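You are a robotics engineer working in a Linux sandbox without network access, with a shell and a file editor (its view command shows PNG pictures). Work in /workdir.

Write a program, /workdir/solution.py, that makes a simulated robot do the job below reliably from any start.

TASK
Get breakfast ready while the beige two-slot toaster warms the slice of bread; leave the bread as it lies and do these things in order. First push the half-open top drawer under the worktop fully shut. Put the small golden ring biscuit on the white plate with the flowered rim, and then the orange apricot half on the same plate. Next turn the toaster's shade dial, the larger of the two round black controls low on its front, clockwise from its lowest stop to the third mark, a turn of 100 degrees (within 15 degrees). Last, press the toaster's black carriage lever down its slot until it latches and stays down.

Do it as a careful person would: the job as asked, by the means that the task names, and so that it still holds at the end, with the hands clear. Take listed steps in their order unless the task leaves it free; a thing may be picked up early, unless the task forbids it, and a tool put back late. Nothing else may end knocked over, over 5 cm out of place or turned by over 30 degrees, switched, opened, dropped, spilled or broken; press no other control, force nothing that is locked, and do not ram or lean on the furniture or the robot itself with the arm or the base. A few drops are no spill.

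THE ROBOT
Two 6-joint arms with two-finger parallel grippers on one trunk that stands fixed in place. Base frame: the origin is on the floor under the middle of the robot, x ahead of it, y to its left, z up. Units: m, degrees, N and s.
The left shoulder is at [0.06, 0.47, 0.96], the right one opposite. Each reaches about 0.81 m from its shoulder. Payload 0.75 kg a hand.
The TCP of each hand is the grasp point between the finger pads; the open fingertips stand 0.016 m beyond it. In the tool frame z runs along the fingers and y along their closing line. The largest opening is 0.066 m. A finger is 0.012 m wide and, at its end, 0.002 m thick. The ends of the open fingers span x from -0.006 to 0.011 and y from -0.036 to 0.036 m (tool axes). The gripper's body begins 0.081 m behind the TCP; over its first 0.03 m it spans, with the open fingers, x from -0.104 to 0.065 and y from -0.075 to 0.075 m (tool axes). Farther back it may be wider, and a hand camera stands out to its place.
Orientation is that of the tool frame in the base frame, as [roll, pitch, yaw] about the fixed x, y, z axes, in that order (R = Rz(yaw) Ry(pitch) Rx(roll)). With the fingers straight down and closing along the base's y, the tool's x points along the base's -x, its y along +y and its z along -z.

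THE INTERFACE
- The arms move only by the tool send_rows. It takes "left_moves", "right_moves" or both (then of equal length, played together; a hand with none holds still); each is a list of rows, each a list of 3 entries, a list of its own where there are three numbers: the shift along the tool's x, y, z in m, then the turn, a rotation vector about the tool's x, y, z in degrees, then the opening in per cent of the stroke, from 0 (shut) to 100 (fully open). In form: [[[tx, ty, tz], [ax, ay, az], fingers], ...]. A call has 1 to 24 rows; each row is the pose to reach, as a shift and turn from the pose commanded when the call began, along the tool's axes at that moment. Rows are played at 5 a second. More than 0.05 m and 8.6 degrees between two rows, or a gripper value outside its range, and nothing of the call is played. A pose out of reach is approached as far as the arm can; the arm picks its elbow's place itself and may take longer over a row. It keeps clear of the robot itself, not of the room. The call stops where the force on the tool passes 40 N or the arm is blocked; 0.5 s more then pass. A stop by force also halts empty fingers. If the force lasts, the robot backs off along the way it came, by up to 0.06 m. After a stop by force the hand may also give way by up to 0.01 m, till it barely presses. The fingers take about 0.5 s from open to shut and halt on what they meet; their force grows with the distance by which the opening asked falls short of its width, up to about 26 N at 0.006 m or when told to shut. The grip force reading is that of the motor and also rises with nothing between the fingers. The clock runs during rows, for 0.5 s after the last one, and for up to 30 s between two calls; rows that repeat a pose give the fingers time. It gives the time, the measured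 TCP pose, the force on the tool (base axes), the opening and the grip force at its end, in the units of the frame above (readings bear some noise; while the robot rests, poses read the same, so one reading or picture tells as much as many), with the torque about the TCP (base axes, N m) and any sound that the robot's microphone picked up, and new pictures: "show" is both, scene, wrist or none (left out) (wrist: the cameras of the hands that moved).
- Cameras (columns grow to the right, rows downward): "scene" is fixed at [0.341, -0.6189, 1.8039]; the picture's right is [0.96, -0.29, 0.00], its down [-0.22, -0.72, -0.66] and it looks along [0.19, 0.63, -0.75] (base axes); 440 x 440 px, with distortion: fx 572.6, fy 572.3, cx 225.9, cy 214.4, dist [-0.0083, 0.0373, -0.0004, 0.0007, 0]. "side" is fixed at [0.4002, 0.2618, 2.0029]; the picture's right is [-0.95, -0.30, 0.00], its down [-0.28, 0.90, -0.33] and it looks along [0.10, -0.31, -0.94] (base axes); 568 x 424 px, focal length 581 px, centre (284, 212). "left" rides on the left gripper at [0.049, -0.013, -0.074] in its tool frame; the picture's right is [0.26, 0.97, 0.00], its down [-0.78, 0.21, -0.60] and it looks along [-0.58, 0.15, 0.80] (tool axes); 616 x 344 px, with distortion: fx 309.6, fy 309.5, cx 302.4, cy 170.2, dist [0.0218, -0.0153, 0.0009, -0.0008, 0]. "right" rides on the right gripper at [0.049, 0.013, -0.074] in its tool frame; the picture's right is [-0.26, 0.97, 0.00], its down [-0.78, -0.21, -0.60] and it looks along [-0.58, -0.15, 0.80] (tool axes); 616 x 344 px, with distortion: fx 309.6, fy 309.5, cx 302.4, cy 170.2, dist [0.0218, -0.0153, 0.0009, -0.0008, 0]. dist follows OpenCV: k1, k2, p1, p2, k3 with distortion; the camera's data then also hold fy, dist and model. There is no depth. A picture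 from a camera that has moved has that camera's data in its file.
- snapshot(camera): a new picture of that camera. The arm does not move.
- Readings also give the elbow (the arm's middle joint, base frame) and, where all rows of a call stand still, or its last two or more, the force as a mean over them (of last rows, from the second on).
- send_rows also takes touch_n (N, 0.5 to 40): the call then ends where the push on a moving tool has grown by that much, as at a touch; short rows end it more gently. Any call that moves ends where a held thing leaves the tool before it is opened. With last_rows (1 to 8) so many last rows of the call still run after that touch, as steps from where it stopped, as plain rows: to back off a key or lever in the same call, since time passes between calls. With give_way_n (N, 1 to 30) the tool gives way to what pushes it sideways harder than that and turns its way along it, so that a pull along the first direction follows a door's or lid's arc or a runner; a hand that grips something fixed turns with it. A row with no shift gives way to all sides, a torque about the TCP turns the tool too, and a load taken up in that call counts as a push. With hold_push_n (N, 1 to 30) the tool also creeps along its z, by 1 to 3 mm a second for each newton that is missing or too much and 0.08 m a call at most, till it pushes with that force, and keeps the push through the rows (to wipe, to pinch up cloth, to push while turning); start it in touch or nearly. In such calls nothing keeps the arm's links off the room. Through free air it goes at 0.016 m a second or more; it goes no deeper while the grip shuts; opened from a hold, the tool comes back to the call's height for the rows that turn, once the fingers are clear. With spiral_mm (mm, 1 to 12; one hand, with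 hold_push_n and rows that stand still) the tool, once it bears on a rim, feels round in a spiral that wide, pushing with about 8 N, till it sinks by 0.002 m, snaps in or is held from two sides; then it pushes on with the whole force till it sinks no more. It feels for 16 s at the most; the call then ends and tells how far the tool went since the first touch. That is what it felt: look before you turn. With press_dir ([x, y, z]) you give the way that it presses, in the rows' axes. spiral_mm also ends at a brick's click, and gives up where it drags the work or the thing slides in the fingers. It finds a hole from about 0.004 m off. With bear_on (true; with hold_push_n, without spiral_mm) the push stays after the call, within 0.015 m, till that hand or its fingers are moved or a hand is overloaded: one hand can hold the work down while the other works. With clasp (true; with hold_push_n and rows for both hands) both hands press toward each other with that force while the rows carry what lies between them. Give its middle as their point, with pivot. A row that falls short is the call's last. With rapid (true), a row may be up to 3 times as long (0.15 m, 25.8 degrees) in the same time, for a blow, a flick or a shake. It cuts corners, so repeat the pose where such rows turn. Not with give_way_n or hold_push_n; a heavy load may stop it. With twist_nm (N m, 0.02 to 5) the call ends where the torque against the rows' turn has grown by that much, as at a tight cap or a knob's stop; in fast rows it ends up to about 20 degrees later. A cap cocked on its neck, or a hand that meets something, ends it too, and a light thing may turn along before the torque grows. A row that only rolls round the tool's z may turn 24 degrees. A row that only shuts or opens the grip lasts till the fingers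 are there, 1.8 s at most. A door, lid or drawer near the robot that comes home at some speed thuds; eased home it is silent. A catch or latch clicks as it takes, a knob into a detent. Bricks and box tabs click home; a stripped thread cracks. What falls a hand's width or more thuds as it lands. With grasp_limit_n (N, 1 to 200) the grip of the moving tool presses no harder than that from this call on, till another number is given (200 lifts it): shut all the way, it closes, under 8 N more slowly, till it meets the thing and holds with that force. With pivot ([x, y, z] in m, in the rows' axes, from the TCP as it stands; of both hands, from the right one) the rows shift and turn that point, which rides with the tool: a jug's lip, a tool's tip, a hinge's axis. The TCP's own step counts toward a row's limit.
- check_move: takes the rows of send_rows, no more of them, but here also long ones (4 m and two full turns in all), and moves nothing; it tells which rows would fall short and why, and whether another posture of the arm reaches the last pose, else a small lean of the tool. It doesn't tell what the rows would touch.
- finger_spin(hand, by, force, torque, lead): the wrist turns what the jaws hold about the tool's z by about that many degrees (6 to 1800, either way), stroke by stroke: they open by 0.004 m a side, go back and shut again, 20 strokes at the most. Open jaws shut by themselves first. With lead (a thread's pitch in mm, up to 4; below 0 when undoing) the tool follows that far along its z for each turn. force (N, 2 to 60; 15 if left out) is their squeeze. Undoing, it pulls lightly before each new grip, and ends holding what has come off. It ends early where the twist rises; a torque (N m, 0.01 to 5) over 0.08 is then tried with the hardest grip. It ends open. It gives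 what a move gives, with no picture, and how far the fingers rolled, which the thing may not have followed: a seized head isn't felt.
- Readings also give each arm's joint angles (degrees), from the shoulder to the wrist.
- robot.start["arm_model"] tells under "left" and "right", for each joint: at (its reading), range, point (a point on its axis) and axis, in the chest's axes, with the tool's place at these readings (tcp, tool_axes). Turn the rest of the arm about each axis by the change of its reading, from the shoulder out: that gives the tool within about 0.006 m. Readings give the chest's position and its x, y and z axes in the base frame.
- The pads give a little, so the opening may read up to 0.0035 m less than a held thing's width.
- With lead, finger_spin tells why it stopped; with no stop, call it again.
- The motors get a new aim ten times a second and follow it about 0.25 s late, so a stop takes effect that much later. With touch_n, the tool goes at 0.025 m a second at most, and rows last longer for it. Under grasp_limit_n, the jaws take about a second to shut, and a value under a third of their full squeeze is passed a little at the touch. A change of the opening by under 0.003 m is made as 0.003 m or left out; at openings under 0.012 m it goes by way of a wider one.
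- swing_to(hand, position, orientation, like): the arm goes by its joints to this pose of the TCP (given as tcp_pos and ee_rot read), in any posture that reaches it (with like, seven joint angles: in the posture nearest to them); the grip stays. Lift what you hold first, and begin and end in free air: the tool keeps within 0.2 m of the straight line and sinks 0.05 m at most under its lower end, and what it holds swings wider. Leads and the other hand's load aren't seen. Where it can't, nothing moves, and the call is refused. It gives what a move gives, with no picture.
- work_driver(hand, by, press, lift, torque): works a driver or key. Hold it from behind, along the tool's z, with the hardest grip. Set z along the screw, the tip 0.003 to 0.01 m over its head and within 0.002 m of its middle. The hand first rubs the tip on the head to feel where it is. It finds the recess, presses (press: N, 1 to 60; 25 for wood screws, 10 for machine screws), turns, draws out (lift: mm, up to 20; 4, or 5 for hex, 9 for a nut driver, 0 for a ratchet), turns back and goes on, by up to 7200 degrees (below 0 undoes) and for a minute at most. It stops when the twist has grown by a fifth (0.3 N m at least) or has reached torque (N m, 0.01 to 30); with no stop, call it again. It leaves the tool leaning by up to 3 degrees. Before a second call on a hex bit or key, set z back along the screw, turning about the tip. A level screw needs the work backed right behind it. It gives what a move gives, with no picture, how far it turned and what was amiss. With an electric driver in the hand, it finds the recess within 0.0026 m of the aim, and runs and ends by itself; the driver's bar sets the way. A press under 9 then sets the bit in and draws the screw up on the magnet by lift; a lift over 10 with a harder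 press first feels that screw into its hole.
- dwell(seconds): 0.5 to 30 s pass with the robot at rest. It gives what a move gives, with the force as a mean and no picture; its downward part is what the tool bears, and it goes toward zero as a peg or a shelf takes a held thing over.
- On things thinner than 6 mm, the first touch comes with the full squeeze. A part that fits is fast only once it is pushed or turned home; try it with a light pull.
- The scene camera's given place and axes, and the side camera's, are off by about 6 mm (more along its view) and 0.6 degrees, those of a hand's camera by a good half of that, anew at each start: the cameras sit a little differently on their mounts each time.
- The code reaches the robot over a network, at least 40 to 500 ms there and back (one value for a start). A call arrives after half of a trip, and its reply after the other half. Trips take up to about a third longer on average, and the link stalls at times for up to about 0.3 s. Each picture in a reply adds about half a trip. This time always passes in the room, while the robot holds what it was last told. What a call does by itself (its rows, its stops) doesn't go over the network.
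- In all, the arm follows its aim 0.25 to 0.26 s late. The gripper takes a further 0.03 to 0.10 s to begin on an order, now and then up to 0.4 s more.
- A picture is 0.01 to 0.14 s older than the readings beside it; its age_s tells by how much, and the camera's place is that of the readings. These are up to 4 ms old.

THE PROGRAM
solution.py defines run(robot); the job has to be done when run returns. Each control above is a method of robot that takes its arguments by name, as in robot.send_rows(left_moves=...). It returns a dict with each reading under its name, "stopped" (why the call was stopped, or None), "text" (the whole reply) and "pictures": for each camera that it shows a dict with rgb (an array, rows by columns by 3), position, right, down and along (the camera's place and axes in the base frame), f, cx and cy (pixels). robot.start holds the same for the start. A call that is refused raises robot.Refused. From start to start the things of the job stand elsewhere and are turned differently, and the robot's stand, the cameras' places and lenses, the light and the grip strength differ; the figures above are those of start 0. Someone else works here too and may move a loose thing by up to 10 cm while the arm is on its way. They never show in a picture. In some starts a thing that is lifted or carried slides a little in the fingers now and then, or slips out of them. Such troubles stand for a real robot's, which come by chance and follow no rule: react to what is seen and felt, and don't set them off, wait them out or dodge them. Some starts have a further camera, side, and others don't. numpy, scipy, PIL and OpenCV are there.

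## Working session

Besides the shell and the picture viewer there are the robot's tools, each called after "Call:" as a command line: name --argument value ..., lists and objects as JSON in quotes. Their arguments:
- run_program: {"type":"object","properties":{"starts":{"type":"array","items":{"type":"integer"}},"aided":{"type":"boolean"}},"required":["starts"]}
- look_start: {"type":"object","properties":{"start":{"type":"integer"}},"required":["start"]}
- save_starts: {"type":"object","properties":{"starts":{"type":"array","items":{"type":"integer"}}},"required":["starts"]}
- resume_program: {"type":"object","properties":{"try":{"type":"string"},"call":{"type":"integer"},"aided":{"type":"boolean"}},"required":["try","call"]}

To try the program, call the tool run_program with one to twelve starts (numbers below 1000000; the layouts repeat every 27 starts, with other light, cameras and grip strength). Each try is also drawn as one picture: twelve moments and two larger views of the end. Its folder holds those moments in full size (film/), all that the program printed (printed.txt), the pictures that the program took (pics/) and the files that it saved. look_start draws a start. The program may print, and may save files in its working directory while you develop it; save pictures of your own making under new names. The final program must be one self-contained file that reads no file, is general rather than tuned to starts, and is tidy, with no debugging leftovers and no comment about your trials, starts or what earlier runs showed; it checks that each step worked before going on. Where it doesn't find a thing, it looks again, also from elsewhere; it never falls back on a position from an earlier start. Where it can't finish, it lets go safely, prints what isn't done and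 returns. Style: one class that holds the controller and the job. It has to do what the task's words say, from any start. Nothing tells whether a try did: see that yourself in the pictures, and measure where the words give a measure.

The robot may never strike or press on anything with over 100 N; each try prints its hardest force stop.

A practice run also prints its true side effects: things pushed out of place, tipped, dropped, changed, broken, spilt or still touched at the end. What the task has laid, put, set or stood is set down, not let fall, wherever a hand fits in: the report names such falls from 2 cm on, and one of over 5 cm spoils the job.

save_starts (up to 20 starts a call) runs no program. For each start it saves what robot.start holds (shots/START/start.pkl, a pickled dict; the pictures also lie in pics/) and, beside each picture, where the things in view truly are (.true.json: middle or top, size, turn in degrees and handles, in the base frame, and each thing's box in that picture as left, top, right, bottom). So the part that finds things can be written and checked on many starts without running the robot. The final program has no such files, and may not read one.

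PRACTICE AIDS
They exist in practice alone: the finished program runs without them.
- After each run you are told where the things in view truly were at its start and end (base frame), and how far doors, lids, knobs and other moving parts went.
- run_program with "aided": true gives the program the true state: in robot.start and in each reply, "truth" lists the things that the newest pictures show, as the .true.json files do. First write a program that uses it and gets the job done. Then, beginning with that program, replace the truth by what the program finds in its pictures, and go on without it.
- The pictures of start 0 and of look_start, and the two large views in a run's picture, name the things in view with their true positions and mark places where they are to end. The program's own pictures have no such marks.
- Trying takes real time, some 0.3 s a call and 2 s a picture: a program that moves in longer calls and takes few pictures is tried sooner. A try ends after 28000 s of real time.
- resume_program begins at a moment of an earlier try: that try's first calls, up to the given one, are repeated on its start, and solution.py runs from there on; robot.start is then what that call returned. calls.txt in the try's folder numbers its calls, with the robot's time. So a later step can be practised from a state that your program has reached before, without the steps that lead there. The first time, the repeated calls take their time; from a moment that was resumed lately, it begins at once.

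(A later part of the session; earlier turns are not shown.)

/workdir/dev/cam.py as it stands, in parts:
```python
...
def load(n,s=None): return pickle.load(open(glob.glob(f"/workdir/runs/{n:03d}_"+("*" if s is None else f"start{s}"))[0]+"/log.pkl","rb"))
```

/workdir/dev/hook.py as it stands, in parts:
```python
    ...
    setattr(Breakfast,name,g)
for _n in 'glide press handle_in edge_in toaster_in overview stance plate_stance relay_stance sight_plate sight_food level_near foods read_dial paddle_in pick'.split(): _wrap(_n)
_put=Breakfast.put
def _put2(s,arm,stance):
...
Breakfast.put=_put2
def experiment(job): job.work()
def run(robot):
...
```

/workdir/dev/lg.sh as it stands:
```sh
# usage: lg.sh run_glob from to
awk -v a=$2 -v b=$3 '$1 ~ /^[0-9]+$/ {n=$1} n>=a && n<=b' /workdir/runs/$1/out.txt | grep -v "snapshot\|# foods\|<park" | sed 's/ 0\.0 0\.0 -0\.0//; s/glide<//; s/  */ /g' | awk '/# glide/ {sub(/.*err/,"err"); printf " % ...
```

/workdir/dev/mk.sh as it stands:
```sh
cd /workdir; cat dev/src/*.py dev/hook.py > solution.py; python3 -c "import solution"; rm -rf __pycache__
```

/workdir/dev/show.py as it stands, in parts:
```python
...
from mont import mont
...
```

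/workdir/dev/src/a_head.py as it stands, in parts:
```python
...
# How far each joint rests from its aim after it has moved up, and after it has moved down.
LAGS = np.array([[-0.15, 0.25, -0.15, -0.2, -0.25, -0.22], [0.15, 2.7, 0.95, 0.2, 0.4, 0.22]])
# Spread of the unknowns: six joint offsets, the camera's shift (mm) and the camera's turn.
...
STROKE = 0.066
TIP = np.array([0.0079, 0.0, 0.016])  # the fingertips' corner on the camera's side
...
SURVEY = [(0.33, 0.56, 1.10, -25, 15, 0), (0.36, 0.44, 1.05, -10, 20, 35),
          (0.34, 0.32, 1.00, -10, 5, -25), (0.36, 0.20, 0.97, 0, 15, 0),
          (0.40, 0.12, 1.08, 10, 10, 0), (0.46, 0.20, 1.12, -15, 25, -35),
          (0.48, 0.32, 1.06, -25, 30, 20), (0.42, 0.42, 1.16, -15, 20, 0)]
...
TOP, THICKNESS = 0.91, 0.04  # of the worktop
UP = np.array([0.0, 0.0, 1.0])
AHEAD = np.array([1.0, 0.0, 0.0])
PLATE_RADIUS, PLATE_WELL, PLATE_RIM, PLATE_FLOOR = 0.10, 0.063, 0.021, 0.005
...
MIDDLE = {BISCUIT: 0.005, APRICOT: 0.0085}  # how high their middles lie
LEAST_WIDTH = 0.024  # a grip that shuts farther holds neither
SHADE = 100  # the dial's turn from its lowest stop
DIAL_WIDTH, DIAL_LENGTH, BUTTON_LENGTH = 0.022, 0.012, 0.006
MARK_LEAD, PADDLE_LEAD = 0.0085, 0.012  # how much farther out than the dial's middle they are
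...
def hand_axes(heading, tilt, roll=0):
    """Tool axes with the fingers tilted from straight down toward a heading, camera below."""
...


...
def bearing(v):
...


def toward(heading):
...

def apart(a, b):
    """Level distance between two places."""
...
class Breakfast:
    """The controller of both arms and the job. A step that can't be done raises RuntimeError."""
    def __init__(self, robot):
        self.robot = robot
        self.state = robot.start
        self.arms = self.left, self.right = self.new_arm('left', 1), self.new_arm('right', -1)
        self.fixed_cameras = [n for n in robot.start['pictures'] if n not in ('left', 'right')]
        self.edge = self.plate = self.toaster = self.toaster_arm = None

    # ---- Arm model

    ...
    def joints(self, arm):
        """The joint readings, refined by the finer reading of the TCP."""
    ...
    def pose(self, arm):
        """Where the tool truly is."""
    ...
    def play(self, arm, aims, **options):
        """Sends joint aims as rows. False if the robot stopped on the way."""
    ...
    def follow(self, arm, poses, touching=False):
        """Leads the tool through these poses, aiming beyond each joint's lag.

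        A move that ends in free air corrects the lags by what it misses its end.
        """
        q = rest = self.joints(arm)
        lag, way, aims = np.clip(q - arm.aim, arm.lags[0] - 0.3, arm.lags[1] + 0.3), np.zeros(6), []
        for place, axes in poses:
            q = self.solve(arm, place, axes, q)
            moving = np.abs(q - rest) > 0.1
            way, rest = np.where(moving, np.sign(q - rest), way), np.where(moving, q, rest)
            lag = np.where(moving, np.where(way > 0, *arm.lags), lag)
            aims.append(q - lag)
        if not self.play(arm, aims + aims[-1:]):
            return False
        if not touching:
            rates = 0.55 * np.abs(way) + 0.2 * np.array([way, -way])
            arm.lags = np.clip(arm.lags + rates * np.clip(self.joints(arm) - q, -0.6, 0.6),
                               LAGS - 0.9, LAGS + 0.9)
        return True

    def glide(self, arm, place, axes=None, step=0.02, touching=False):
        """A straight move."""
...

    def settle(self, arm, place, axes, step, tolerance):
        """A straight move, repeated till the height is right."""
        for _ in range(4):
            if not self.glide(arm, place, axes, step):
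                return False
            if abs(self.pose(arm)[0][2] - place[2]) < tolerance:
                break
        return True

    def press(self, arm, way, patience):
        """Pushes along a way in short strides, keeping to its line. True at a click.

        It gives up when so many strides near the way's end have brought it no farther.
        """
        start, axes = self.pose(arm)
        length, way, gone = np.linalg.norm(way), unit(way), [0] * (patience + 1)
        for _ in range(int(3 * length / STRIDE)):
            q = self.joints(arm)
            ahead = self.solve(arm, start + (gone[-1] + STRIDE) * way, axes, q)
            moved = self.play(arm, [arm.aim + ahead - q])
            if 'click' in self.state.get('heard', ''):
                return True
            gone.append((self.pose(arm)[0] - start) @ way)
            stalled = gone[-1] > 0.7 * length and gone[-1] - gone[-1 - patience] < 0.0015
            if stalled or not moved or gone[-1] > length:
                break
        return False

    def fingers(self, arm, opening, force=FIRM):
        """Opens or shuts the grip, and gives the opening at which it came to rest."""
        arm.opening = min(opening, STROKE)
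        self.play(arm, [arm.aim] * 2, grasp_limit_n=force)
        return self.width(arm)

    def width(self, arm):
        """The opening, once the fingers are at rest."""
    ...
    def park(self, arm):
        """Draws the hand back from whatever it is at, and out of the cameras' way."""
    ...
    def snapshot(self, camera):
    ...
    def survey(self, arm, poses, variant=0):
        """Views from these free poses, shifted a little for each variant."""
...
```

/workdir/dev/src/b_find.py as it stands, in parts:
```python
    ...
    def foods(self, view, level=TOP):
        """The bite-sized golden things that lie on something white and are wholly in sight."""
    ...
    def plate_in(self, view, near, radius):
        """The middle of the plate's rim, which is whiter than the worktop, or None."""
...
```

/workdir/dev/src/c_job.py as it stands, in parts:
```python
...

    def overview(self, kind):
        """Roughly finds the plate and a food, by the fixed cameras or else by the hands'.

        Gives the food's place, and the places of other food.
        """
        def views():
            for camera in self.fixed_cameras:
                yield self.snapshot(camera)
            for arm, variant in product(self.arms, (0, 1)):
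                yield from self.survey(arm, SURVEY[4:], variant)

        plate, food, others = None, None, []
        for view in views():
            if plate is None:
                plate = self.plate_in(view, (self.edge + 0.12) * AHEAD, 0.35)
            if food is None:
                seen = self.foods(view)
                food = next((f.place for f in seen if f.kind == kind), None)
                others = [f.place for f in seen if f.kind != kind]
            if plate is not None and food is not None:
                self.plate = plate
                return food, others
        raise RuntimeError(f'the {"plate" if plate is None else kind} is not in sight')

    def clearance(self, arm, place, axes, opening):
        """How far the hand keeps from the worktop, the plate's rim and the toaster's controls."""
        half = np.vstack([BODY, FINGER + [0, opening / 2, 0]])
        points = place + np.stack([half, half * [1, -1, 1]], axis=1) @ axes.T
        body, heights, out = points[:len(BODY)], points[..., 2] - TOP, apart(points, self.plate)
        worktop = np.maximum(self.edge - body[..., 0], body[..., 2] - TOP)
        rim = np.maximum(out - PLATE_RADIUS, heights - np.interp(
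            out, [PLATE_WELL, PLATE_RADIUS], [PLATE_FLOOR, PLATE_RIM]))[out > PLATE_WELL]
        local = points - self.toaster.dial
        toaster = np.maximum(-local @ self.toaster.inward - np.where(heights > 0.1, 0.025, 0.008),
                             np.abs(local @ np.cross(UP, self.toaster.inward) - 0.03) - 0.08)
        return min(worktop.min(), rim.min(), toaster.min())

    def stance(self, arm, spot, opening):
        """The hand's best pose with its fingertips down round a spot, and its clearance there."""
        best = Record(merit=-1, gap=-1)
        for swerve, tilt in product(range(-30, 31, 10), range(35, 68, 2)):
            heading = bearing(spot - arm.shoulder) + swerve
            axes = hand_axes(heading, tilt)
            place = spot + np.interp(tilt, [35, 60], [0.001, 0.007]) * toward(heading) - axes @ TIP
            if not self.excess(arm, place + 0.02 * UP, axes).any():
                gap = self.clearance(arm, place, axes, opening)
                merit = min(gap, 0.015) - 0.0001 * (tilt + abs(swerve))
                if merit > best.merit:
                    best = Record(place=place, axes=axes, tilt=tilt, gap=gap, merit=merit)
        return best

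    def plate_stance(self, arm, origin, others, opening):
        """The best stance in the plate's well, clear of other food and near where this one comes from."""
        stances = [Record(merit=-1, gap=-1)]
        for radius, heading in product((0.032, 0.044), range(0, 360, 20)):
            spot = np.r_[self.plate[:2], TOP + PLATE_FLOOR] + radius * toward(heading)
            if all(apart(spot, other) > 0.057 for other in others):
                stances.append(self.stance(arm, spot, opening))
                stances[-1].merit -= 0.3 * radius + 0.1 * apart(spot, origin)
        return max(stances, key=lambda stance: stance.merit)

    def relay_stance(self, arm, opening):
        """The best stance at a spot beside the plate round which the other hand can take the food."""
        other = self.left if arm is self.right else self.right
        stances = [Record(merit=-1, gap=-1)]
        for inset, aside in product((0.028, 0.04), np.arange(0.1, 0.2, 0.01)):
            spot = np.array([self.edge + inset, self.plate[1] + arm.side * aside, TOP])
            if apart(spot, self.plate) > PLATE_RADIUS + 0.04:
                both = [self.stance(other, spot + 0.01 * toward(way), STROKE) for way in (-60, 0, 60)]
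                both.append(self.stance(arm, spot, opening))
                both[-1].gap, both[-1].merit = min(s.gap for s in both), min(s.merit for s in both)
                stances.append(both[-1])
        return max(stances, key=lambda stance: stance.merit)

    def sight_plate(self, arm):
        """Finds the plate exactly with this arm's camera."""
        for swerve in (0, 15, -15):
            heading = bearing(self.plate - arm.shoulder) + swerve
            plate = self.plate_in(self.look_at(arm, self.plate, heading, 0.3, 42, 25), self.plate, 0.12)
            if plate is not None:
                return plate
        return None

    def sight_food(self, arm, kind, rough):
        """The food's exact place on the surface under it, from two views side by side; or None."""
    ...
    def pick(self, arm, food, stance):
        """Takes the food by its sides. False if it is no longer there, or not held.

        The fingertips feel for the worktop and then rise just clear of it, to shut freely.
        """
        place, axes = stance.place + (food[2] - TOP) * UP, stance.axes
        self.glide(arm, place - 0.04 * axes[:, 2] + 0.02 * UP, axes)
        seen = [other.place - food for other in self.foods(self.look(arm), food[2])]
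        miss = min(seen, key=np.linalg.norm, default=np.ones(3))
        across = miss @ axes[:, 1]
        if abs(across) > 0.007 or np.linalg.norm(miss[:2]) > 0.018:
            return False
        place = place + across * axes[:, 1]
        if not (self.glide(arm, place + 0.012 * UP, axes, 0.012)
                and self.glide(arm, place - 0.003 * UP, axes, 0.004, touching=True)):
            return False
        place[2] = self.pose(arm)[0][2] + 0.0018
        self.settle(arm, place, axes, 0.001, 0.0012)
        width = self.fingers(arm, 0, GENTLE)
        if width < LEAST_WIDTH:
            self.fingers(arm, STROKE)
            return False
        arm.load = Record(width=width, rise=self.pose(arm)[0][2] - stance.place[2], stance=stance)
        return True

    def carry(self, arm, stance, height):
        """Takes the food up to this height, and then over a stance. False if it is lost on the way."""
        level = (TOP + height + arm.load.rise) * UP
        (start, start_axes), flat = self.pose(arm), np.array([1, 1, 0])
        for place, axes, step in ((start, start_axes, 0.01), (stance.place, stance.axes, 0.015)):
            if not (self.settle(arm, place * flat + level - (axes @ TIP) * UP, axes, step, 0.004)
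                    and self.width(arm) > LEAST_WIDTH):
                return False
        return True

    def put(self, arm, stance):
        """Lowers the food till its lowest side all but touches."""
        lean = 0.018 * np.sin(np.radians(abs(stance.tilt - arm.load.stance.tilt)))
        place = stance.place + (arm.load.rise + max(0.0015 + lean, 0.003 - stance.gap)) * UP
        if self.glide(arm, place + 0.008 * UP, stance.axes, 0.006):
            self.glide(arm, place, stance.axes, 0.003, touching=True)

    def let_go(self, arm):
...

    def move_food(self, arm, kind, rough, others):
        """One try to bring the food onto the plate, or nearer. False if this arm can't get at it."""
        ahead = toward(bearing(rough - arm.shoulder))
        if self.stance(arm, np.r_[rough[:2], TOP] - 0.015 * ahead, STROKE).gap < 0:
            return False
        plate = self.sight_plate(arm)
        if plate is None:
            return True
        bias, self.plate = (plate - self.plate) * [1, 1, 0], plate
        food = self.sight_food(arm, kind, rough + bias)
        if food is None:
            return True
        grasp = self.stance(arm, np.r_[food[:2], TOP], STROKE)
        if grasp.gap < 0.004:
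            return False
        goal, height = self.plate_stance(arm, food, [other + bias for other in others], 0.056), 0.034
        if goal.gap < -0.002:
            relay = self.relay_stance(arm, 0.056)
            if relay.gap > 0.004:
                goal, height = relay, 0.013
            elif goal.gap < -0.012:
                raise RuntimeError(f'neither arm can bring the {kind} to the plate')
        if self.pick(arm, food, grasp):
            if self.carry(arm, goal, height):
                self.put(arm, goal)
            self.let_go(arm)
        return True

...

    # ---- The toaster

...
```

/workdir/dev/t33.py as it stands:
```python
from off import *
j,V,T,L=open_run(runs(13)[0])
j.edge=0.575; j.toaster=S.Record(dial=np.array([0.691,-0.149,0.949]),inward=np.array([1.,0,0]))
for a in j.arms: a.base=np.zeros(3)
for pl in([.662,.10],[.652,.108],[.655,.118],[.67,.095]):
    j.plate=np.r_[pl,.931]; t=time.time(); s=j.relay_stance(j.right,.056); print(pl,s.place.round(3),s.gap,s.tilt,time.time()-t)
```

```bash
cd /workdir/dev; python3 - <<'E'
p='src/a_head.py'; s=open(p).read()
def rep(a,b,cnt=1):
    global s
    assert s.count(a)==cnt,(a,s.count(a)); s=s.replace(a,b)
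rep('''LAGS = np.array([[-0.15, 0.25, -0.15, -0.2, -0.25, -0.22], [0.15, 2.7, 0.95, 0.2, 0.4, 0.22]])''',
'''LAGS = np.array([[-0.12, 0.3, -0.1, -0.2, -0.15, -0.2], [0.15, 2.75, 0.95, 0.2, 0.45, 0.2]])''')
rep('''            rates = 0.55 * np.abs(way) + 0.2 * np.array([way, -way])
            arm.lags = np.clip(arm.lags + rates * np.clip(self.joints(arm) - q, -0.6, 0.6),
                               LAGS - 0.9, LAGS + 0.9)
''','''            miss = np.clip(self.joints(arm) - q, -0.6, 0.6)
            arm.lags = np.clip(arm.lags + 0.2 * np.abs(way) * miss, LAGS - 0.7, LAGS + 0.7)
''')
a=s.index('    def settle('); b=s.index('    def press(')
s=s[:a]+s[b:]
rep('''        """Opens or shuts the grip, and gives the opening at which it came to rest."""
        arm.opening = min(opening, STROKE)
        self.play(arm, [arm.aim] * 2, grasp_limit_n=force)
''','''        """Opens or shuts the grip with the arm bearing on nothing, and gives the opening."""
        eased = self.joints(arm) - [0.3, 0.7] @ arm.lags
        self.play(arm, [eased])
        arm.opening = min(opening, STROKE)
        self.play(arm, [eased], grasp_limit_n=force)
''')
open(p,'w').write(s)

p='src/c_job.py'; s=open(p).read()
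rep('''                both = [self.stance(other, spot + 0.01 * toward(way), STROKE) for way in (-60, 0, 60)]
''','''                both = [self.stance(other, spot + error, STROKE)
                        for error in ((0, 0.02, 0), (0, -0.02, 0), (0.008, 0, 0))]
''')
rep('''best = Record(place=place, axes=axes, tilt=tilt, gap=gap, merit=merit)''','''best = Record(place=place, axes=axes, heading=heading, tilt=tilt, gap=gap, merit=merit)''')
rep('''        The fingertips feel for the worktop and then rise just clear of it, to shut freely.
''','''        The fingertips go down till they touch the worktop, which also tells its exact height.
''')
rep('''        self.glide(arm, place - 0.04 * axes[:, 2] + 0.02 * UP, axes)
''','''        hover = hand_axes(stance.heading, min(stance.tilt, 50))
        self.glide(arm, place - 0.045 * toward(stance.heading) + 0.035 * UP + (axes - hover) @ TIP, hover)
''')
rep('''        place[2] = self.pose(arm)[0][2] + 0.0018
        self.settle(arm, place, axes, 0.001, 0.0012)
''','')
rep('''            if not (self.settle(arm, place * flat + level - (axes @ TIP) * UP, axes, step, 0.004)''','''            if not (self.glide(arm, place * flat + level - (axes @ TIP) * UP, axes, step)''')
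rep('''max(0.0015 + lean, 0.003 - stance.gap)) * UP
        if self.glide(arm, place + 0.008 * UP, stance.axes, 0.006):
            self.glide(arm, place, stance.axes, 0.003, touching=True)
''','''max(0.003 + lean, 0.003 - stance.gap)) * UP
        self.glide(arm, place, stance.axes, 0.004, touching=True)
''')
open(p,'w').write(s)
E
sh mk.sh; python3 t33.py; python3 show.py 3 1 15:115,116,118
```

```text
[0.662, 0.1] [ 0.602 -0.071  0.928] 0.015920340223386134 35 0.601121187210083
[0.652, 0.108] [ 0.602 -0.063  0.928] 0.011661181669897255 35 0.4880092144012451
[0.655, 0.118] [ 0.602 -0.063  0.928] 0.014184351523419902 35 0.5926022529602051
[0.67, 0.095] [ 0.602 -0.066  0.928] 0.01475888399246092 35 0.579312801361084
```

View /workdir/dev/a.png

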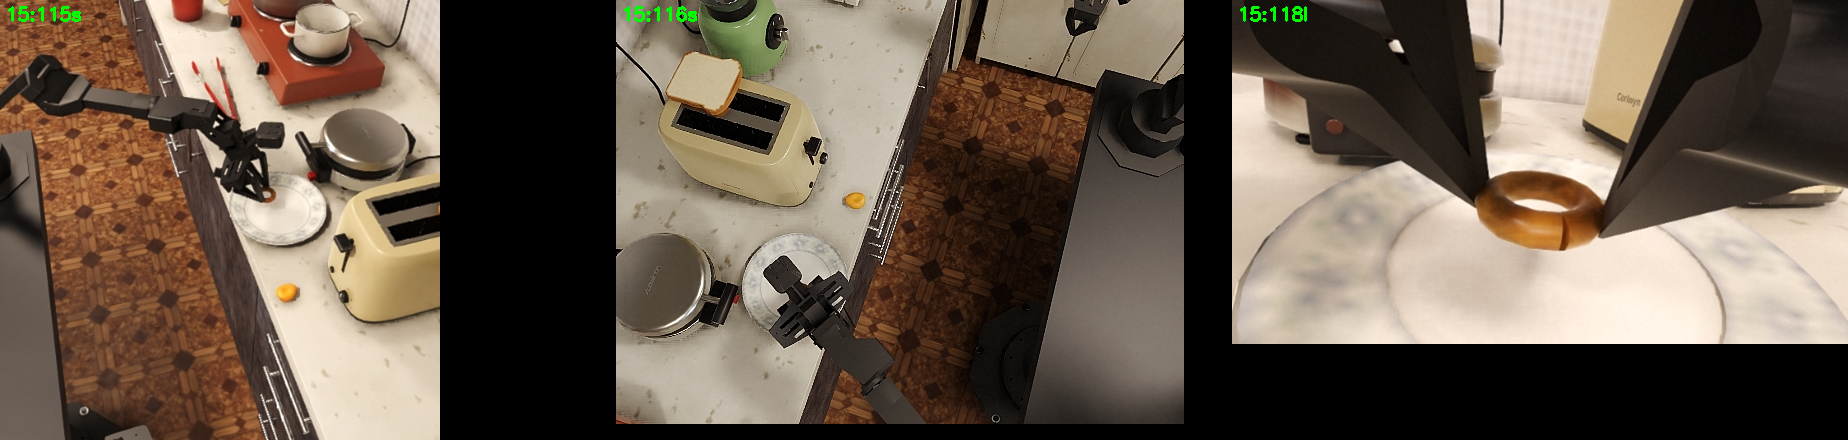

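```bash
cd /workdir/dev; python3 - <<'E'
p='src/c_job.py'; s=open(p).read()
def rep(a,b,cnt=1):
    global s
    assert s.count(a)==cnt,(a,s.count(a)); s=s.replace(a,b)
a=s.index('    def overview('); b=s.index('    def clearance(')
s=s[:a]+'''    def overview(self, kind):
        """Roughly finds the plate and a food, by the fixed cameras or else by the hands'."""
        def views():
            for camera in self.fixed_cameras:
                yield self.snapshot(camera)
            for arm, variant in product(self.arms, (0, 1)):
                yield from self.survey(arm, SURVEY[4:], variant)

        plate, food, others = None, None, []
        for view in views():
            if plate is None:
                plate = self.plate_in(view, self.edge + 0.12)
            if food is None:
                seen = self.foods(view)
                food = next((f.place for f in seen if f.kind == kind), None)
                others = [f.place for f in seen if f.kind != kind]
            if plate is not None and food is not None:
                self.plate, self.taken = plate, [other - plate for other in others]
                return food
        raise RuntimeError(f'the {"plate" if plate is None else kind} is not in sight')

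    def plate_sightings(self):
        """Where each fixed camera that can see the plate has it."""
        found = {camera: self.plate_in(self.snapshot(camera), self.plate, 0.15) for camera in self.fixed_cameras}
        return {camera: plate for camera, plate in found.items() if plate is not None}

    def plate_moved(self, sightings):
        """Whether the plate has been moved since these sightings; if so, takes up its new place."""
        now = self.plate_sightings()
        shifts = [now[camera] - sightings[camera] for camera in now if camera in sightings]
        if not shifts or min(map(np.linalg.norm, shifts)) < 0.01:
            return False
        self.plate = self.plate + shifts[0]
        sightings.update({camera: plate + shifts[0] for camera, plate in sightings.items()})
        return True

'''+s[b:]
rep('''plate = self.plate_in(view, self.edge + 0.12)''','''plate = self.plate_in(view, (self.edge + 0.12) * AHEAD, 0.35)''')
rep('''    def plate_stance(self, arm, origin, others, opening):''','''    def plate_stance(self, arm, origin):''')
rep('''            if all(apart(spot, other) > 0.057 for other in others):
                stances.append(self.stance(arm, spot, opening))''','''            if all(apart(spot, self.plate + taken) > 0.057 for taken in self.taken):
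                stances.append(self.stance(arm, spot, RELEASE))''')
rep('''    def relay_stance(self, arm, opening):''','''    def relay_stance(self, arm):''')
rep('''both.append(self.stance(arm, spot, opening))''','''both.append(self.stance(arm, spot, RELEASE))''')
rep('''    def sight_plate(self, arm):''','''    def goal(self, arm, origin):
        """Where this hand is to set a food down: on the plate, else beside it. May be None."""
        onto = self.plate_stance(arm, origin)
        if onto.gap < -0.002:
            beside = self.relay_stance(arm)
            if beside.gap > 0.004:
                return beside
        return onto if onto.gap > -0.012 else None

    def sight_plate(self, arm):''')
rep('''best = Record(place=place, axes=axes, heading=heading, tilt=tilt, gap=gap, merit=merit)''','''best = Record(spot=spot, place=place, axes=axes, heading=heading, tilt=tilt,
                                  gap=gap, merit=merit)''')
a=s.index('    def carry('); b=s.index('    def put(')
s=s[:a]+'''    def carry(self, arm, stance):
        """Takes the food up, no higher than need be, and over a stance. False if it is lost."""
        start, start_axes = self.pose(arm)
        over_rim = apart(np.linspace(start, stance.spot), self.plate).min() < PLATE_RADIUS + 0.04
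        level = (TOP + arm.load.rise + 0.014 + over_rim * PLATE_RIM) * UP
        for place, axes, step in ((start, start_axes, 0.01), (stance.place, stance.axes, 0.015)):
            if not (self.glide(arm, (place * [1, 1, 0]) + level - (axes @ TIP) * UP, axes, step)
                    and self.width(arm) > LEAST_WIDTH):
                return False
        return True

'''+s[b:]
a=s.index('    def move_food('); b=s.index('    # ---- The toaster')
s=s[:a]+'''    def move_food(self, arm, kind, rough):
        """One try to bring the food onto the plate, or nearer. False if this arm can't get at it."""
        ahead = toward(bearing(rough - arm.shoulder))
        if self.stance(arm, np.r_[rough[:2], TOP] - 0.015 * ahead, STROKE).gap < 0:
            return False
        sightings, plate = self.plate_sightings(), self.sight_plate(arm)
        if plate is None:
            return True
        bias, self.plate = (plate - self.plate) * [1, 1, 0], plate
        food = self.sight_food(arm, kind, rough + bias)
        if food is None or self.plate_moved(sightings):
            return True
        grasp, goal = self.stance(arm, np.r_[food[:2], TOP], STROKE), self.goal(arm, food)
        if grasp.gap < 0.004 or goal is None:
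            return False
        if self.pick(arm, food, grasp):
            while self.carry(arm, goal):
                if goal is grasp or not self.plate_moved(sightings):
                    self.put(arm, goal)
                    break
                goal = self.goal(arm, food) or grasp
            self.let_go(arm)
        return True

    def serve(self, kind):
        """Puts a food on the plate, by way of the other hand if need be."""
        for _ in range(10):
            rough = self.overview(kind)
            if apart(rough, self.plate) < PLATE_WELL:
                return
            for arm in sorted(self.arms, key=lambda arm: apart(arm.shoulder, self.plate)):
                tried = self.move_food(arm, kind, rough)
                self.park(arm)
                if tried:
                    break
        raise RuntimeError(f'the {kind} did not get onto the plate')

'''+s[b:]
open(p,'w').write(s)
p='src/a_head.py'; s=open(p).read()
rep('''LEAST_WIDTH = 0.024  # a grip that shuts farther holds neither
''','''LEAST_WIDTH = 0.024  # a grip that shuts farther holds neither
RELEASE = 0.056  # an opening that frees either
''')
rep('''        self.edge = self.plate = self.toaster = self.toaster_arm = None
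''','''        self.edge = self.plate = self.toaster = self.toaster_arm = None
        self.taken = []  # where other food lies, from the plate's middle
''')
open(p,'w').write(s)
p='hook.py'; s=open(p).read()
a=s.index('_put=Breakfast.put'); b=s.index('def experiment')
s=s[:a]+s[b:]
rep("paddle_in pick'","paddle_in pick plate_sightings carry'")
open(p,'w').write(s)
E
sh mk.sh
```

```text
(no output)
```

Call:
run_program --starts '[0]' --aided true

```text
start 0: the program ran to its end; ended at 395 s after 334 calls; force stops 0; side effects: none; picture: runs/017_start0/film.png
truly, at the start (base frame, m): top right sink run drawer middle [0.732, -0.206, 0.778], slid to 0.09 (shut 0.0, open 0.475); ring biscuit middle [0.696, 0.261, 0.915], turned -159.0 degrees; floral plate middle [0.66, 0.1, 0.92], turned 90.0 degrees; apricot half middle [0.609, -0.094, 0.918], turned 25.0 degrees; toaster browning dial middle [0.692, -0.15, 0.948], turned to 0.0 degrees (shut 0.0, open 250.0); toaster lever middle [0.801, -0.12, 1.036], slid to -0.0 (shut 0.0, open 0.076); tongs middle [0.635, 0.506, 0.925], turned 90.0 degrees
truly, at the end (base frame, m): top right sink run drawer middle [0.822, -0.206, 0.778], slid to 0.0 (shut 0.0, open 0.475); ring biscuit middle [0.636, 0.12, 0.92], turned 179.0 degrees; floral plate middle [0.66, 0.1, 0.92], turned 90.0 degrees; apricot half middle [0.645, 0.079, 0.923], turned 21.0 degrees; toaster browning dial middle [0.692, -0.15, 0.948], turned to 100.1 degrees (shut 0.0, open 250.0); toaster lever middle [0.801, -0.12, 0.961], slid to 0.0754 (shut 0.0, open 0.076); tongs middle [0.635, 0.506, 0.925], turned 90.0 degrees
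truly, parts that move: top right sink run drawer slides from 0 (shut) to 475 (open) mm: 90 at the start, 0 to 90 on the way, 0 at the end; toaster browning dial turns from 0 (shut) to 250 (open) degrees: 0 at the start, 0 to 106 on the way, 100.1 at the end; toaster lever slides from 0 (shut) to 76 (open) mm: -0 at the start, -0 to 76 on the way, 75.4 at the end; right hot plate heat dial turns from 210 (shut) to 0 (open) degrees: 210 at the start, 210 to 210 on the way, 210 at the end; waffle iron switch slides from 0 (shut) to 14 (open) mm: -0 at the start, -0 to -0 on the way, -0 at the end; toaster cancel button slides from 0 (shut) to 2 (open) mm: -0 at the start, -0 to -0 on the way, -0 at the end; waffle iron lid turns from 0 (shut) to 102 (open) degrees: -0 at the start, -0 to -0 on the way, -0 at the end; blender speed dial turns from 0 (shut) to 120 (open) degrees: 0 at the start, 0 to 0 on the way, 0 at the end
Breakfast is ready.
```

```bash
cd /workdir/dev; sh lg.sh 017_start0 100 205 170
```

```text
100 l look_at<sight_food [ 616.4 227.8 1008.5] tilt 27.5 F [-7. 3. 2.] w 0.0659 0.1 err [-0.7 0.9 -3.9]
103 l look_at<sight_food [ 643.7 307.7 1015.8] tilt 28.3 F [-2. 0. -7.] w 0.0659 0.0 err [ 0.1 -0.4 4.2]
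 # level_near 0.912
 # sight_food [0.6929 0.2596 0.912 ]
 # plate_sightings {'scene': array([0.6738477, 0.11 , 0.931 ]), 'side': array([0.6578477, 0.099 , 0.931 ])}
 # stance {place=[0.6913 0.2601 0.9276] gap=0.0196 h-18 t35}
 # plate_stance {place=[0.6339 0.1195 0.9326] gap=0.0154 h-31 t35}
108 l pick [648.1 274.2 961.1] tilt 34.8 F [ 6. -1. 6.] w 0.0659 0.0 err [-0.5 0.2 -3.4]
111 l pick [690.4 259. 941.7] tilt 35.2 F [-25. 8. -4.] w 0.0659 0.1 ring[696 261 915]/0 err [-0.7 -0.3 0.1]
112 l pick [690.7 257.8 929.8] tilt 35.2 F [ 3. -2. 10.] w 0.0659 0.0 ring[696 261 915]/0 err [-0.4 -1.3 3.3]
113 l fingers<pick [691. 257.8 930. ] tilt 35.3 F [-5. 1. -5.] w 0.0659 0.0 ring[696 261 915]/0
114 l fingers<pick [691.8 258.3 932.9] tilt 35.5 F [-3. 2. -0.] w 0.0382 4.6 ring[693 261 916]/0
115 l width<fingers<pick [692.1 258.2 933.7] tilt 35.6 F [-2. 2. 0.] w 0.0382 4.7 ring[693 261 917]/0
 # pick True
116 l carry [691.9 257.1 965.5] tilt 35.4 F [ -0. 0. -10.] w 0.0382 4.6 ring[693 259 949]/1 err [-0.2 -0.9 -2.3]
117 l width<carry [692.2 257. 967.4] tilt 35.6 F [ 1. -1. -9.] w 0.0382 4.1 ring[694 259 950]/1
118 l carry [634.5 119.6 967.6] tilt 35.0 F [-22. 14. -5.] w 0.0382 4.8 ring[636 122 951]/1 err [ 0.4 0.3 -0.6]
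119 l width<carry [634.5 119.6 967.6] tilt 35.0 F [-19. 12. -4.] w 0.0382 4.7 ring[636 121 952]/1
 # carry True
 # plate_sightings {'scene': array([0.6718477, 0.107 , 0.931 ]), 'side': array([0.6578477, 0.099 , 0.931 ])}
122 l put [634.2 118.4 939.9] tilt 34.8 F [ 4. -4. 7.] w 0.0382 4.5 ring[635 120 924]/1 err [ 0.1 -1. -1. ]
123 l fingers<let_go [634.4 118.8 938.9] tilt 34.8 F [-1. 0. -5.] w 0.0382 4.9 ring[636 120 923]/0 flor[660 100 920]/0
124 l fingers<let_go [634.7 118.3 940.5] tilt 35.1 F [11. -6. -1.] w 0.0523 0.1 ring[636 120 920]/0 flor[660 100 920]/0
125 l shift<let_go [630.1 121. 982. ] tilt 35.0 F [ 0. 0. -9.] w 0.0523 0.0 flor[660 100 920]/0 err [ 0.5 -0.3 -1.5] err [ 0.2 -0.3 1.3]
 # overview [0.6503 0.1367 0.915 ]
 # overview [ 0.619 -0.0877 0.9185]
 # stance {place=[ 0.6062 -0.0749 0.9247] gap=0.0154 h-45 t61}
 # plate_sightings {'scene': array([0.6718477, 0.11 , 0.931 ]), 'side': array([0.6578477, 0.099 , 0.931 ])}
134 l swing<look_at<sight_plate [ 549.6 199. 1077.2] tilt 23.7 F [-18. 10. -9.] w 0.0659 0.1
 # sight_plate [0.6598 0.099 0.931 ]
137 l swing<look_at<sight_food [479.3 -38.8 980.7] tilt 26.6 F [-18. 25. -7.] w 0.0659 0.1
140 l look_at<sight_food [536.3 10.8 989.4] tilt 27.6 F [ 19. -20. 3.] w 0.0659 0.0 err [-44.6 42.1 -25.8]
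 # level_near 0.9085
 # sight_food [ 0.6112 -0.1016 0.9085]
 # plate_sightings {'scene': array([0.6738477, 0.108 , 0.931 ]), 'side': array([0.6588477, 0.099 , 0.931 ])}
 # stance {gap=-1}
 # plate_stance {place=[0.6528 0.0689 0.9323] gap=0.0142 h-44 t41} err [ 0.2 -0.4 2.8]
 # stance {place=[ 0.6052 -0.0972 0.9276] gap=0.0233 h34 t35}
 # plate_sightings {'scene': array([0.6728477, 0.11 , 0.931 ]), 'side': array([0.6578477, 0.099 , 0.931 ])}
149 r swing<look_at<sight_plate [ 511.4 -59.7 1039.7] tilt 23.3 F [-22. -18. -8.] w 0.0655 0.0
 # sight_plate [0.6628 0.105 0.931 ]
152 r look_at<sight_food [ 534.8 -71.4 1012.3] tilt 28.0 F [26. 21. 7.] w 0.0655 0.0 err [-0.7 0.5 -2.8]
155 r look_at<sight_food [ 584.3 -142. 1011.1] tilt 27.7 F [-24. -12. -9.] w 0.0655 0.1 err [ 0.2 0.1 -4. ]
 # level_near 0.9115
 # sight_food [ 0.6033 -0.0948 0.9115]
 # plate_sightings {'scene': array([0.6718477, 0.111 , 0.931 ]), 'side': array([0.6578477, 0.099 , 0.931 ])}
 # stance {place=[ 0.6019 -0.0958 0.9276] gap=0.0266 h35 t35}
 # plate_stance {gap=-1}
 # relay_stance {place=[ 0.6015 -0.076 0.9276] gap=0.0154 h36 t35}
160 r pick [ 565.1 -122. 962.9] tilt 34.8 F [21. 14. 1.] w 0.0655 0.0 err [ 0.2 -0.8 -1.2]
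163 r pick [601.7 -95.7 938.4] tilt 34.6 F [-24. -16. -4.] w 0.0655 0.0 apri[609 -94 918]/0 err [ 0.1 -0.3 -2.7]
164 r pick [602.7 -95.8 929.7] tilt 35.2 F [ 5. 3. 11.] w 0.0659 0.5 apri[609 -94 918]/0 err [0.5 0.1 3.7]
165 r fingers<pick [602.7 -95.8 930.9] tilt 35.3 F [-4. -3. -4.] w 0.0655 0.1 apri[609 -94 918]/0
166 r fingers<pick [603.1 -95.6 932.7] tilt 35.4 F [6. 4. 1.] w 0.0328 3.5 apri[609 -94 919]/0
167 r width<fingers<pick [603.1 -95.6 932.7] tilt 35.4 F [ 7. 4. -0.] w 0.0328 2.6 apri[609 -94 919]/0
 # pick True
168 r carry [603.4 -96.3 944.6] tilt 35.2 F [-1. -1. -9.] w 0.0328 3.3 apri[610 -95 930]/0 err [ 0.3 -0.9 -2.5]
169 r width<carry [603.7 -96.1 945.3] tilt 35.3 F [-0. -0. -8.] w 0.0328 2.9 apri[610 -95 931]/0
170 r carry [600.9 -76.7 946. ] tilt 35.0 F [-26. -17. -5.] w 0.0328 2.1 apri[606 -75 931]/1 err [-0.9 -0.6 -1.6]
171 r width<carry [601.1 -76.5 946.1] tilt 35.0 F [-26. -18. -6.] w 0.0328 2.4 apri[607 -75 931]/0
 # carry True
 # plate_sightings {'scene': array([0.6728477, 0.108 , 0.931 ]), 'side': array([0.6578477, 0.099 , 0.931 ])}
174 r put [601.2 -75.4 933.1] tilt 34.9 F [9. 7. 9.] w 0.0331 3.6 apri[607 -74 918]/0 err [-0.7 0.9 -3.3]
175 r fingers<let_go [601.5 -75.2 934.8] tilt 34.9 F [-15. -10. -6.] w 0.0328 2.1 flor[660 100 920]/0 apri[607 -74 921]/0
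176 r fingers<let_go [602.7 -75. 936.2] tilt 35.4 F [ 6. 5. -0.] w 0.0468 0.1 flor[660 100 920]/0 apri[607 -74 918]/0
177 r shift<let_go [598.5 -78.7 977.5] tilt 35.1 F [ -2. -2. -10.] w 0.0468 0.0 flor[660 100 920]/0 err [ 0.7 -0.1 -1.2] err [-0.2 0.2 2.5]
 # overview [ 0.6173 -0.0668 0.9185]
 # stance {place=[ 0.6041 -0.0548 0.9256] gap=0.0151 h-34 t55}
 # plate_sightings {'scene': array([0.6728477, 0.111 , 0.931 ]), 'side': array([0.6578477, 0.099 , 0.931 ])}
185 l swing<look_at<sight_plate [ 549.8 199.2 1076.8] tilt 23.5 F [-18. 11. -8.] w 0.0659 0.1
 # sight_plate [0.6598 0.098 0.931 ]
188 l swing<look_at<sight_food [485. -31.4 983.7] tilt 26.3 F [-20. 24. -8.] w 0.0659 0.0
191 l look_at<sight_food [543. 19.5 998.7] tilt 28.2 F [ 24. -22. 6.] w 0.0659 0.0 err [-33.8 31.9 -16.9]
 # level_near 0.9085
 # sight_food [ 0.6089 -0.081 0.9085]
 # plate_sightings {'scene': array([0.6718477, 0.111 , 0.931 ]), 'side': array([0.6578477, 0.099 , 0.931 ])}
 # stance {place=[ 0.6059 -0.0789 0.9243] gap=0.0123 h-35 t63}
 # plate_stance {place=[0.6528 0.0679 0.9323] gap=0.0142 h-44 t41}
196 l pick [572.7 -55.3 961.1] tilt 50.1 F [-11. 13. 1.] w 0.0659 0.0 apri[607 -74 918]/0 err [ 0.8 -0.2 1.4]
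199 l pick [607.8 -77.6 935.2] tilt 63.6 F [-12. 15. 3.] w 0.0659 0.1 apri[607 -74 918]/0 err [ 0.9 -0. -0. ]
200 l pick [608.3 -78.5 927.8] tilt 64.0 F [ 8. -16. 10.] w 0.0659 0.1 apri[607 -74 918]/0 err [ 1.3 -1.1 7.9]
201 l fingers<pick [607.9 -78.7 930.7] tilt 64.3 F [-8. 12. -3.] w 0.0659 0.0 apri[607 -74 918]/0
202 l fingers<pick [608.8 -78.4 930.1] tilt 64.6 F [ 2. -2. 0.] w 0.0343 2.9 apri[606 -75 919]/0
203 l width<fingers<pick [608.8 -78.1 929.8] tilt 64.5 F [ 2. -2. -0.] w 0.0343 2.3 apri[606 -75 919]/0
 # pick True
204 l carry [608.1 -78.6 975.2] tilt 65.2 F [-8. 12. -5.] w 0.0343 2.4 apri[605 -75 965]/1 err [-0.7 -0.5 11.3]
205 l width<carry [608.2 -78.7 976. ] tilt 65.3 F [-7. 11. -5.] w 0.0343 2.7 apri[605 -75 965]/1
```

```bash
cd /workdir/dev; python3 t29.py 017_start0 left 186 216; sh lg.sh 017_start0 205 340 150 | grep -v "press<\|fingers<set\|look_at"
```

```text
186 look<look_a<si    0.0|-0.25    0.2| 0.25   -0.3| 0.90    0.1| 0.17    0.0| 0.25    0.0| 0.12 [25. 55. 74.] 0
189 look<look_a<si    0.0|-0.13    0.4| 1.18   -0.6|-0.22   -0.1| 0.09    0.1| 0.60    0.0|-0.06 [52. 26. 73.] 0
191 look_a<sight_    -7.9| 0.15   -1.0| 3.17   -0.6|-0.86    3.9|-0.13   -0.3| 0.80   -8.1| 0.07 [51. 25. 73.] 5
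192 look<look_a<si    0.0| 0.15    0.0| 3.17    0.2|-0.66    0.0|-0.13   -0.1| 0.70    0.0| 0.07 [51. 26. 73.] 0
196 pick              5.9|-0.14    3.8| 0.70    9.0| 0.33  -16.7| 0.29  -32.9| 0.77   22.6|-0.50 [55. 34. 40.] 7
197 look<pick         0.0|-0.14    0.0| 0.70    0.1| 0.43   -0.4|-0.11   -0.6| 0.17    0.4|-0.10 [55. 35. 39.] 0
199 pick             -0.5| 0.13    8.4| 0.49   -4.1| 1.14  -11.7|-0.97  -15.8|-0.12   10.7| 1.17 [63. 30. 24.] 6
200 pick              0.0| 0.14    0.4| 0.34    0.9|-0.72   -1.6|-0.54   -1.6| 0.23    0.9|-0.21 [63. 31. 22.] 5
201 finger<pick       0.0| 0.05   -0.4| 1.81    0.4| 0.98    0.0|-0.05   -0.3| 0.04    0.0| 0.14 [63. 32. 22.] 1
202 finger<pick       0.0| 0.05    0.1| 1.91    0.1| 1.08   -1.1|-1.15   -0.3|-0.26    1.1| 1.24 [63. 32. 21.] 1
203 width<finger<p    0.0| 0.05    0.0| 1.91    0.0| 1.08    0.0|-1.15    0.1|-0.16    0.0| 1.24 [63. 32. 22.] 1
204 carry             0.0| 0.05   -1.2| 2.25   -5.9| 0.62    6.1| 0.30    5.6| 0.01   -6.6|-0.18 [62. 26. 27.] 5
205 width<carry       0.0| 0.05    0.0| 2.25   -0.1| 0.52    0.0| 0.30    0.0| 0.01    0.0|-0.18 [62. 26. 27.] 1
206 carry           -16.2| 0.17   -5.5| 0.65   -0.1| 0.61   33.2|-0.36   28.3| 0.23  -40.7| 0.12 [56. 26. 55.] 12
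207 width<carry       0.0| 0.17    0.0| 0.65   -0.3| 0.31    0.0|-0.36    0.1| 0.33    0.0| 0.12 [56. 26. 56.] 1
210 put              -0.1| 0.08    0.1| 3.46    4.3|-0.70    0.6|-0.21   -3.8| 1.14   -0.9|-0.02 [56. 30. 52.] 6
211 finger<let_go     0.0| 0.05    0.0| 2.20    0.7| 1.13    0.3| 0.34   -0.7|-0.36   -0.3|-0.26 [56. 30. 51.] 1
212 finger<let_go     0.0| 0.05   -0.1| 2.10    0.2| 1.33   -0.2| 0.14    0.1|-0.26    0.0|-0.26 [56. 31. 51.] 1
213 shift<let_go     -0.2| 0.12   -1.4| 3.28   -5.0| 0.46   -0.7| 0.03    6.6| 0.24    1.1|-0.22 [55. 26. 58.] 6
214 shift<park       -2.0| 0.10  -26.1| 2.67   39.4| 0.02    3.3|-0.16  -12.9| 0.37   -5.5|-0.04 [29. 65. 45.] 6
215 finger<park       0.0| 0.04    0.0| 2.16    0.2| 0.62   -0.1|-0.07   -0.1| 0.26    0.0| 0.00 [29. 65. 45.] 1
216 finger<park       0.0| 0.04   -0.1| 2.06    0.0| 0.62   -0.1|-0.17    0.0| 0.26    0.0| 0.00 [29. 65. 45.] 1

205 l width<carry [608.2 -78.7 976. ] tilt 65.3 F [-7. 11. -5.] w 0.0343 2.7 apri[605 -75 965]/1
206 l carry [650.8 69.4 964.8] tilt 40.6 F [-27. 16. -5.] w 0.0343 2.7 apri[645 78 957]/23 err [-1.8 1.7 -2.2]
207 l width<carry [651.1 69.2 966.8] tilt 40.8 F [-27. 17. -4.] w 0.0343 2.6 apri[645 78 958]/23
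 # carry True
 # plate_sightings {'scene': array([0.6708477, 0.107 , 0.931 ]), 'side': array([0.6568477, 0.099 , 0.931 ])}
210 l put [652.6 69. 942.3] tilt 40.3 F [ 32. -20. 2.] w 0.0343 2.8 apri[647 77 934]/24 err [-0.5 0.9 -4.9]
211 l fingers<let_go [652.5 68.3 938.7] tilt 40.4 F [ 26. -17. 2.] w 0.0343 2.3 flor[660 100 920]/0 apri[648 76 930]/24
212 l fingers<let_go [652.2 69.1 938.2] tilt 40.1 F [-10. 6. -7.] w 0.0484 0.1 flor[660 100 920]/0 apri[645 79 923]/0
213 l shift<let_go [647.2 75.3 977.6] tilt 39.8 F [ 2. -2. -7.] w 0.0484 0.2 flor[660 100 920]/0 apri[645 79 923]/0 err [-1.1 1.4 -3.3] err [-0.7 0.6 
 # overview [0.6429 0.0768 0.9185]
 # toaster_in {dial=[ 0.6923 -0.1482 0.9492] inward=[ 0.9999 0.015 -0. ]}
229 r swing<set_dial [ 597.9 -148.7 951. ] tilt 56.5 F [2. 4. 6.] w 0.0659 0.1
230 r read_dial<set_dial [ 638.7 -148.4 953.2] tilt 56.8 F [-19. -14. 0.] w 0.0659 0.2 err [-0.4 0.5 -1.5]
 # read_dial -0.7522
235 r set_dial [ 659.7 -147.7 953.7] tilt 58.9 F [-21. -18. -0.] w 0.0429 0.1 err [ 0.2 -0.5 -1.7]
236 r set_dial [ 678.2 -145.7 952.1] tilt 58.9 F [-26. -20. -2.] w 0.0429 0.1 err [-1.1 1.2 -2.5]
240 r set_dial [ 678.7 -149.7 955.5] tilt 58.0 F [18. 14. -1.] w 0.0234 15.2 0.0 33.5 -0.0
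243 r shift<set_dial [ 654.2 -149.9 955.6] tilt 58.1 F [21. 14. -4.] w 0.0437 0.0 0.0 33.4 -0.0 err [ 0.6 0.2 -0.2]
246 r read_dial<set_dial [ 639.9 -149.5 955.8] tilt 57.0 F [-17. -14. -0.] w 0.0655 0.1 0.0 33.4 -0.0 err [ 0.4 -0.2 0.1]
 # read_dial 28.8601
251 r set_dial [ 658.9 -146.6 953.8] tilt 59.2 F [-22. -19. -1.] w 0.0433 0.1 0.0 33.4 -0.0 err [-0.1 -0.1 -1.7]
252 r set_dial [ 678.1 -146.5 953.1] tilt 59.2 F [-23. -16. 0.] w 0.0433 0.2 0.0 33.4 -0.0 err [-1.1 0. -1.2]
256 r set_dial [ 677.9 -149.5 954.7] tilt 58.2 F [14. 11. -0.] w 0.0234 15.1 0.0 68.8 -0.0 heard: click
259 r shift<set_dial [ 653.9 -151.3 954.3] tilt 58.1 F [21. 13. -3.] w 0.0445 0.0 0.0 68.7 -0.0 err [ 0.5 -0.2 -0.1]
262 r read_dial<set_dial [ 640.1 -150.4 955.6] tilt 56.9 F [-17. -14. -1.] w 0.0659 0.0 0.0 68.7 -0.0 err [ 0.8 -0.9 0.6]
 # read_dial 62.458
267 r set_dial [ 659.5 -147.4 954.5] tilt 59.6 F [-23. -19. 0.] w 0.0429 0.1 0.0 68.7 -0.0 err [-0.1 -0.3 -0.3]
268 r set_dial [ 679. -145.6 954.8] tilt 59.7 F [-27. -20. -1.] w 0.0429 0.0 0.0 68.7 -0.0 err [-0. 0.8 -1.2]
272 r set_dial [ 679.2 -151.4 959.5] tilt 58.5 F [13. 10. -1.] w 0.0234 15.1 0.0 105.9 -0.0 heard: click
275 r shift<set_dial [ 654. -151.6 958.4] tilt 58.5 F [21. 14. -2.] w 0.0445 0.0 0.0 100.4 -0.0 err [-0.2 -0. -0.3]
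278 r read_dial<set_dial [ 640.3 -149.4 955.5] tilt 57.2 F [-18. -14. -2.] w 0.0659 0.1 0.0 100.4 -0.0 err [0.7 0.3 0.2]
 # read_dial 95.9727
 # toaster_in {dial=[ 0.6915 -0.1483 0.9495] inward=[ 1. 0.0071 -0. ]}
 # paddle_in [ 0.6793 -0.1184 1.0685]
293 r swing<press_lever [ 594.8 -118.6 1074.1] tilt 58.7 F [-4. -4. -6.] w 0.0659 0.1 0.0 100.4 -0.0
294 r fingers<press_lever [ 595. -118.7 1074.2] tilt 58.8 F [-2. -2. -6.] w 0.0659 0.0 0.0 100.4 -0.0
295 r fingers<press_lever [ 595.1 -119.2 1076.2] tilt 59.0 F [-1. -2. -4.] w 0.0 20.4 0.0 100.4 -0.0
296 r press_lever [ 673.7 -120.8 1102.8] tilt 61.7 F [-27. -17. -11.] w 0.0 20.7 0.0 100.4 -0.0 err [-0.9 0.8 -2.8]
 # press False
317 r shift<press_lever [ 673.5 -121. 1023.7] tilt 62.1 F [-2. -2. -9.] w 0.0 20.6 0.0 100.1 0.0754 err [ 0.4 -0.3 -2.3]
318 r shift<press_lever [ 593.4 -123.3 1046.1] tilt 62.3 F [16. 12. -0.] w 0.0 20.3 0.0 100.1 0.0754 err [-0.2 -1.1 1.6]
319 r fingers<press_lever [ 593.4 -123.2 1046.4] tilt 62.2 F [-5. -5. -8.] w 0.0 20.5 0.0 100.1 0.0754
320 r fingers<press_lever [ 593.8 -123.5 1047.6] tilt 62.3 F [2. 2. 2.] w 0.0655 0.1 0.0 100.1 0.0754
 # toaster_in {dial=[ 0.6917 -0.1482 0.9495] inward=[ 0.9999 0.0116 -0. ]}
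 # paddle_in [ 0.6794 -0.1183 0.9945] err [-0.1 -2. 3.5]
```

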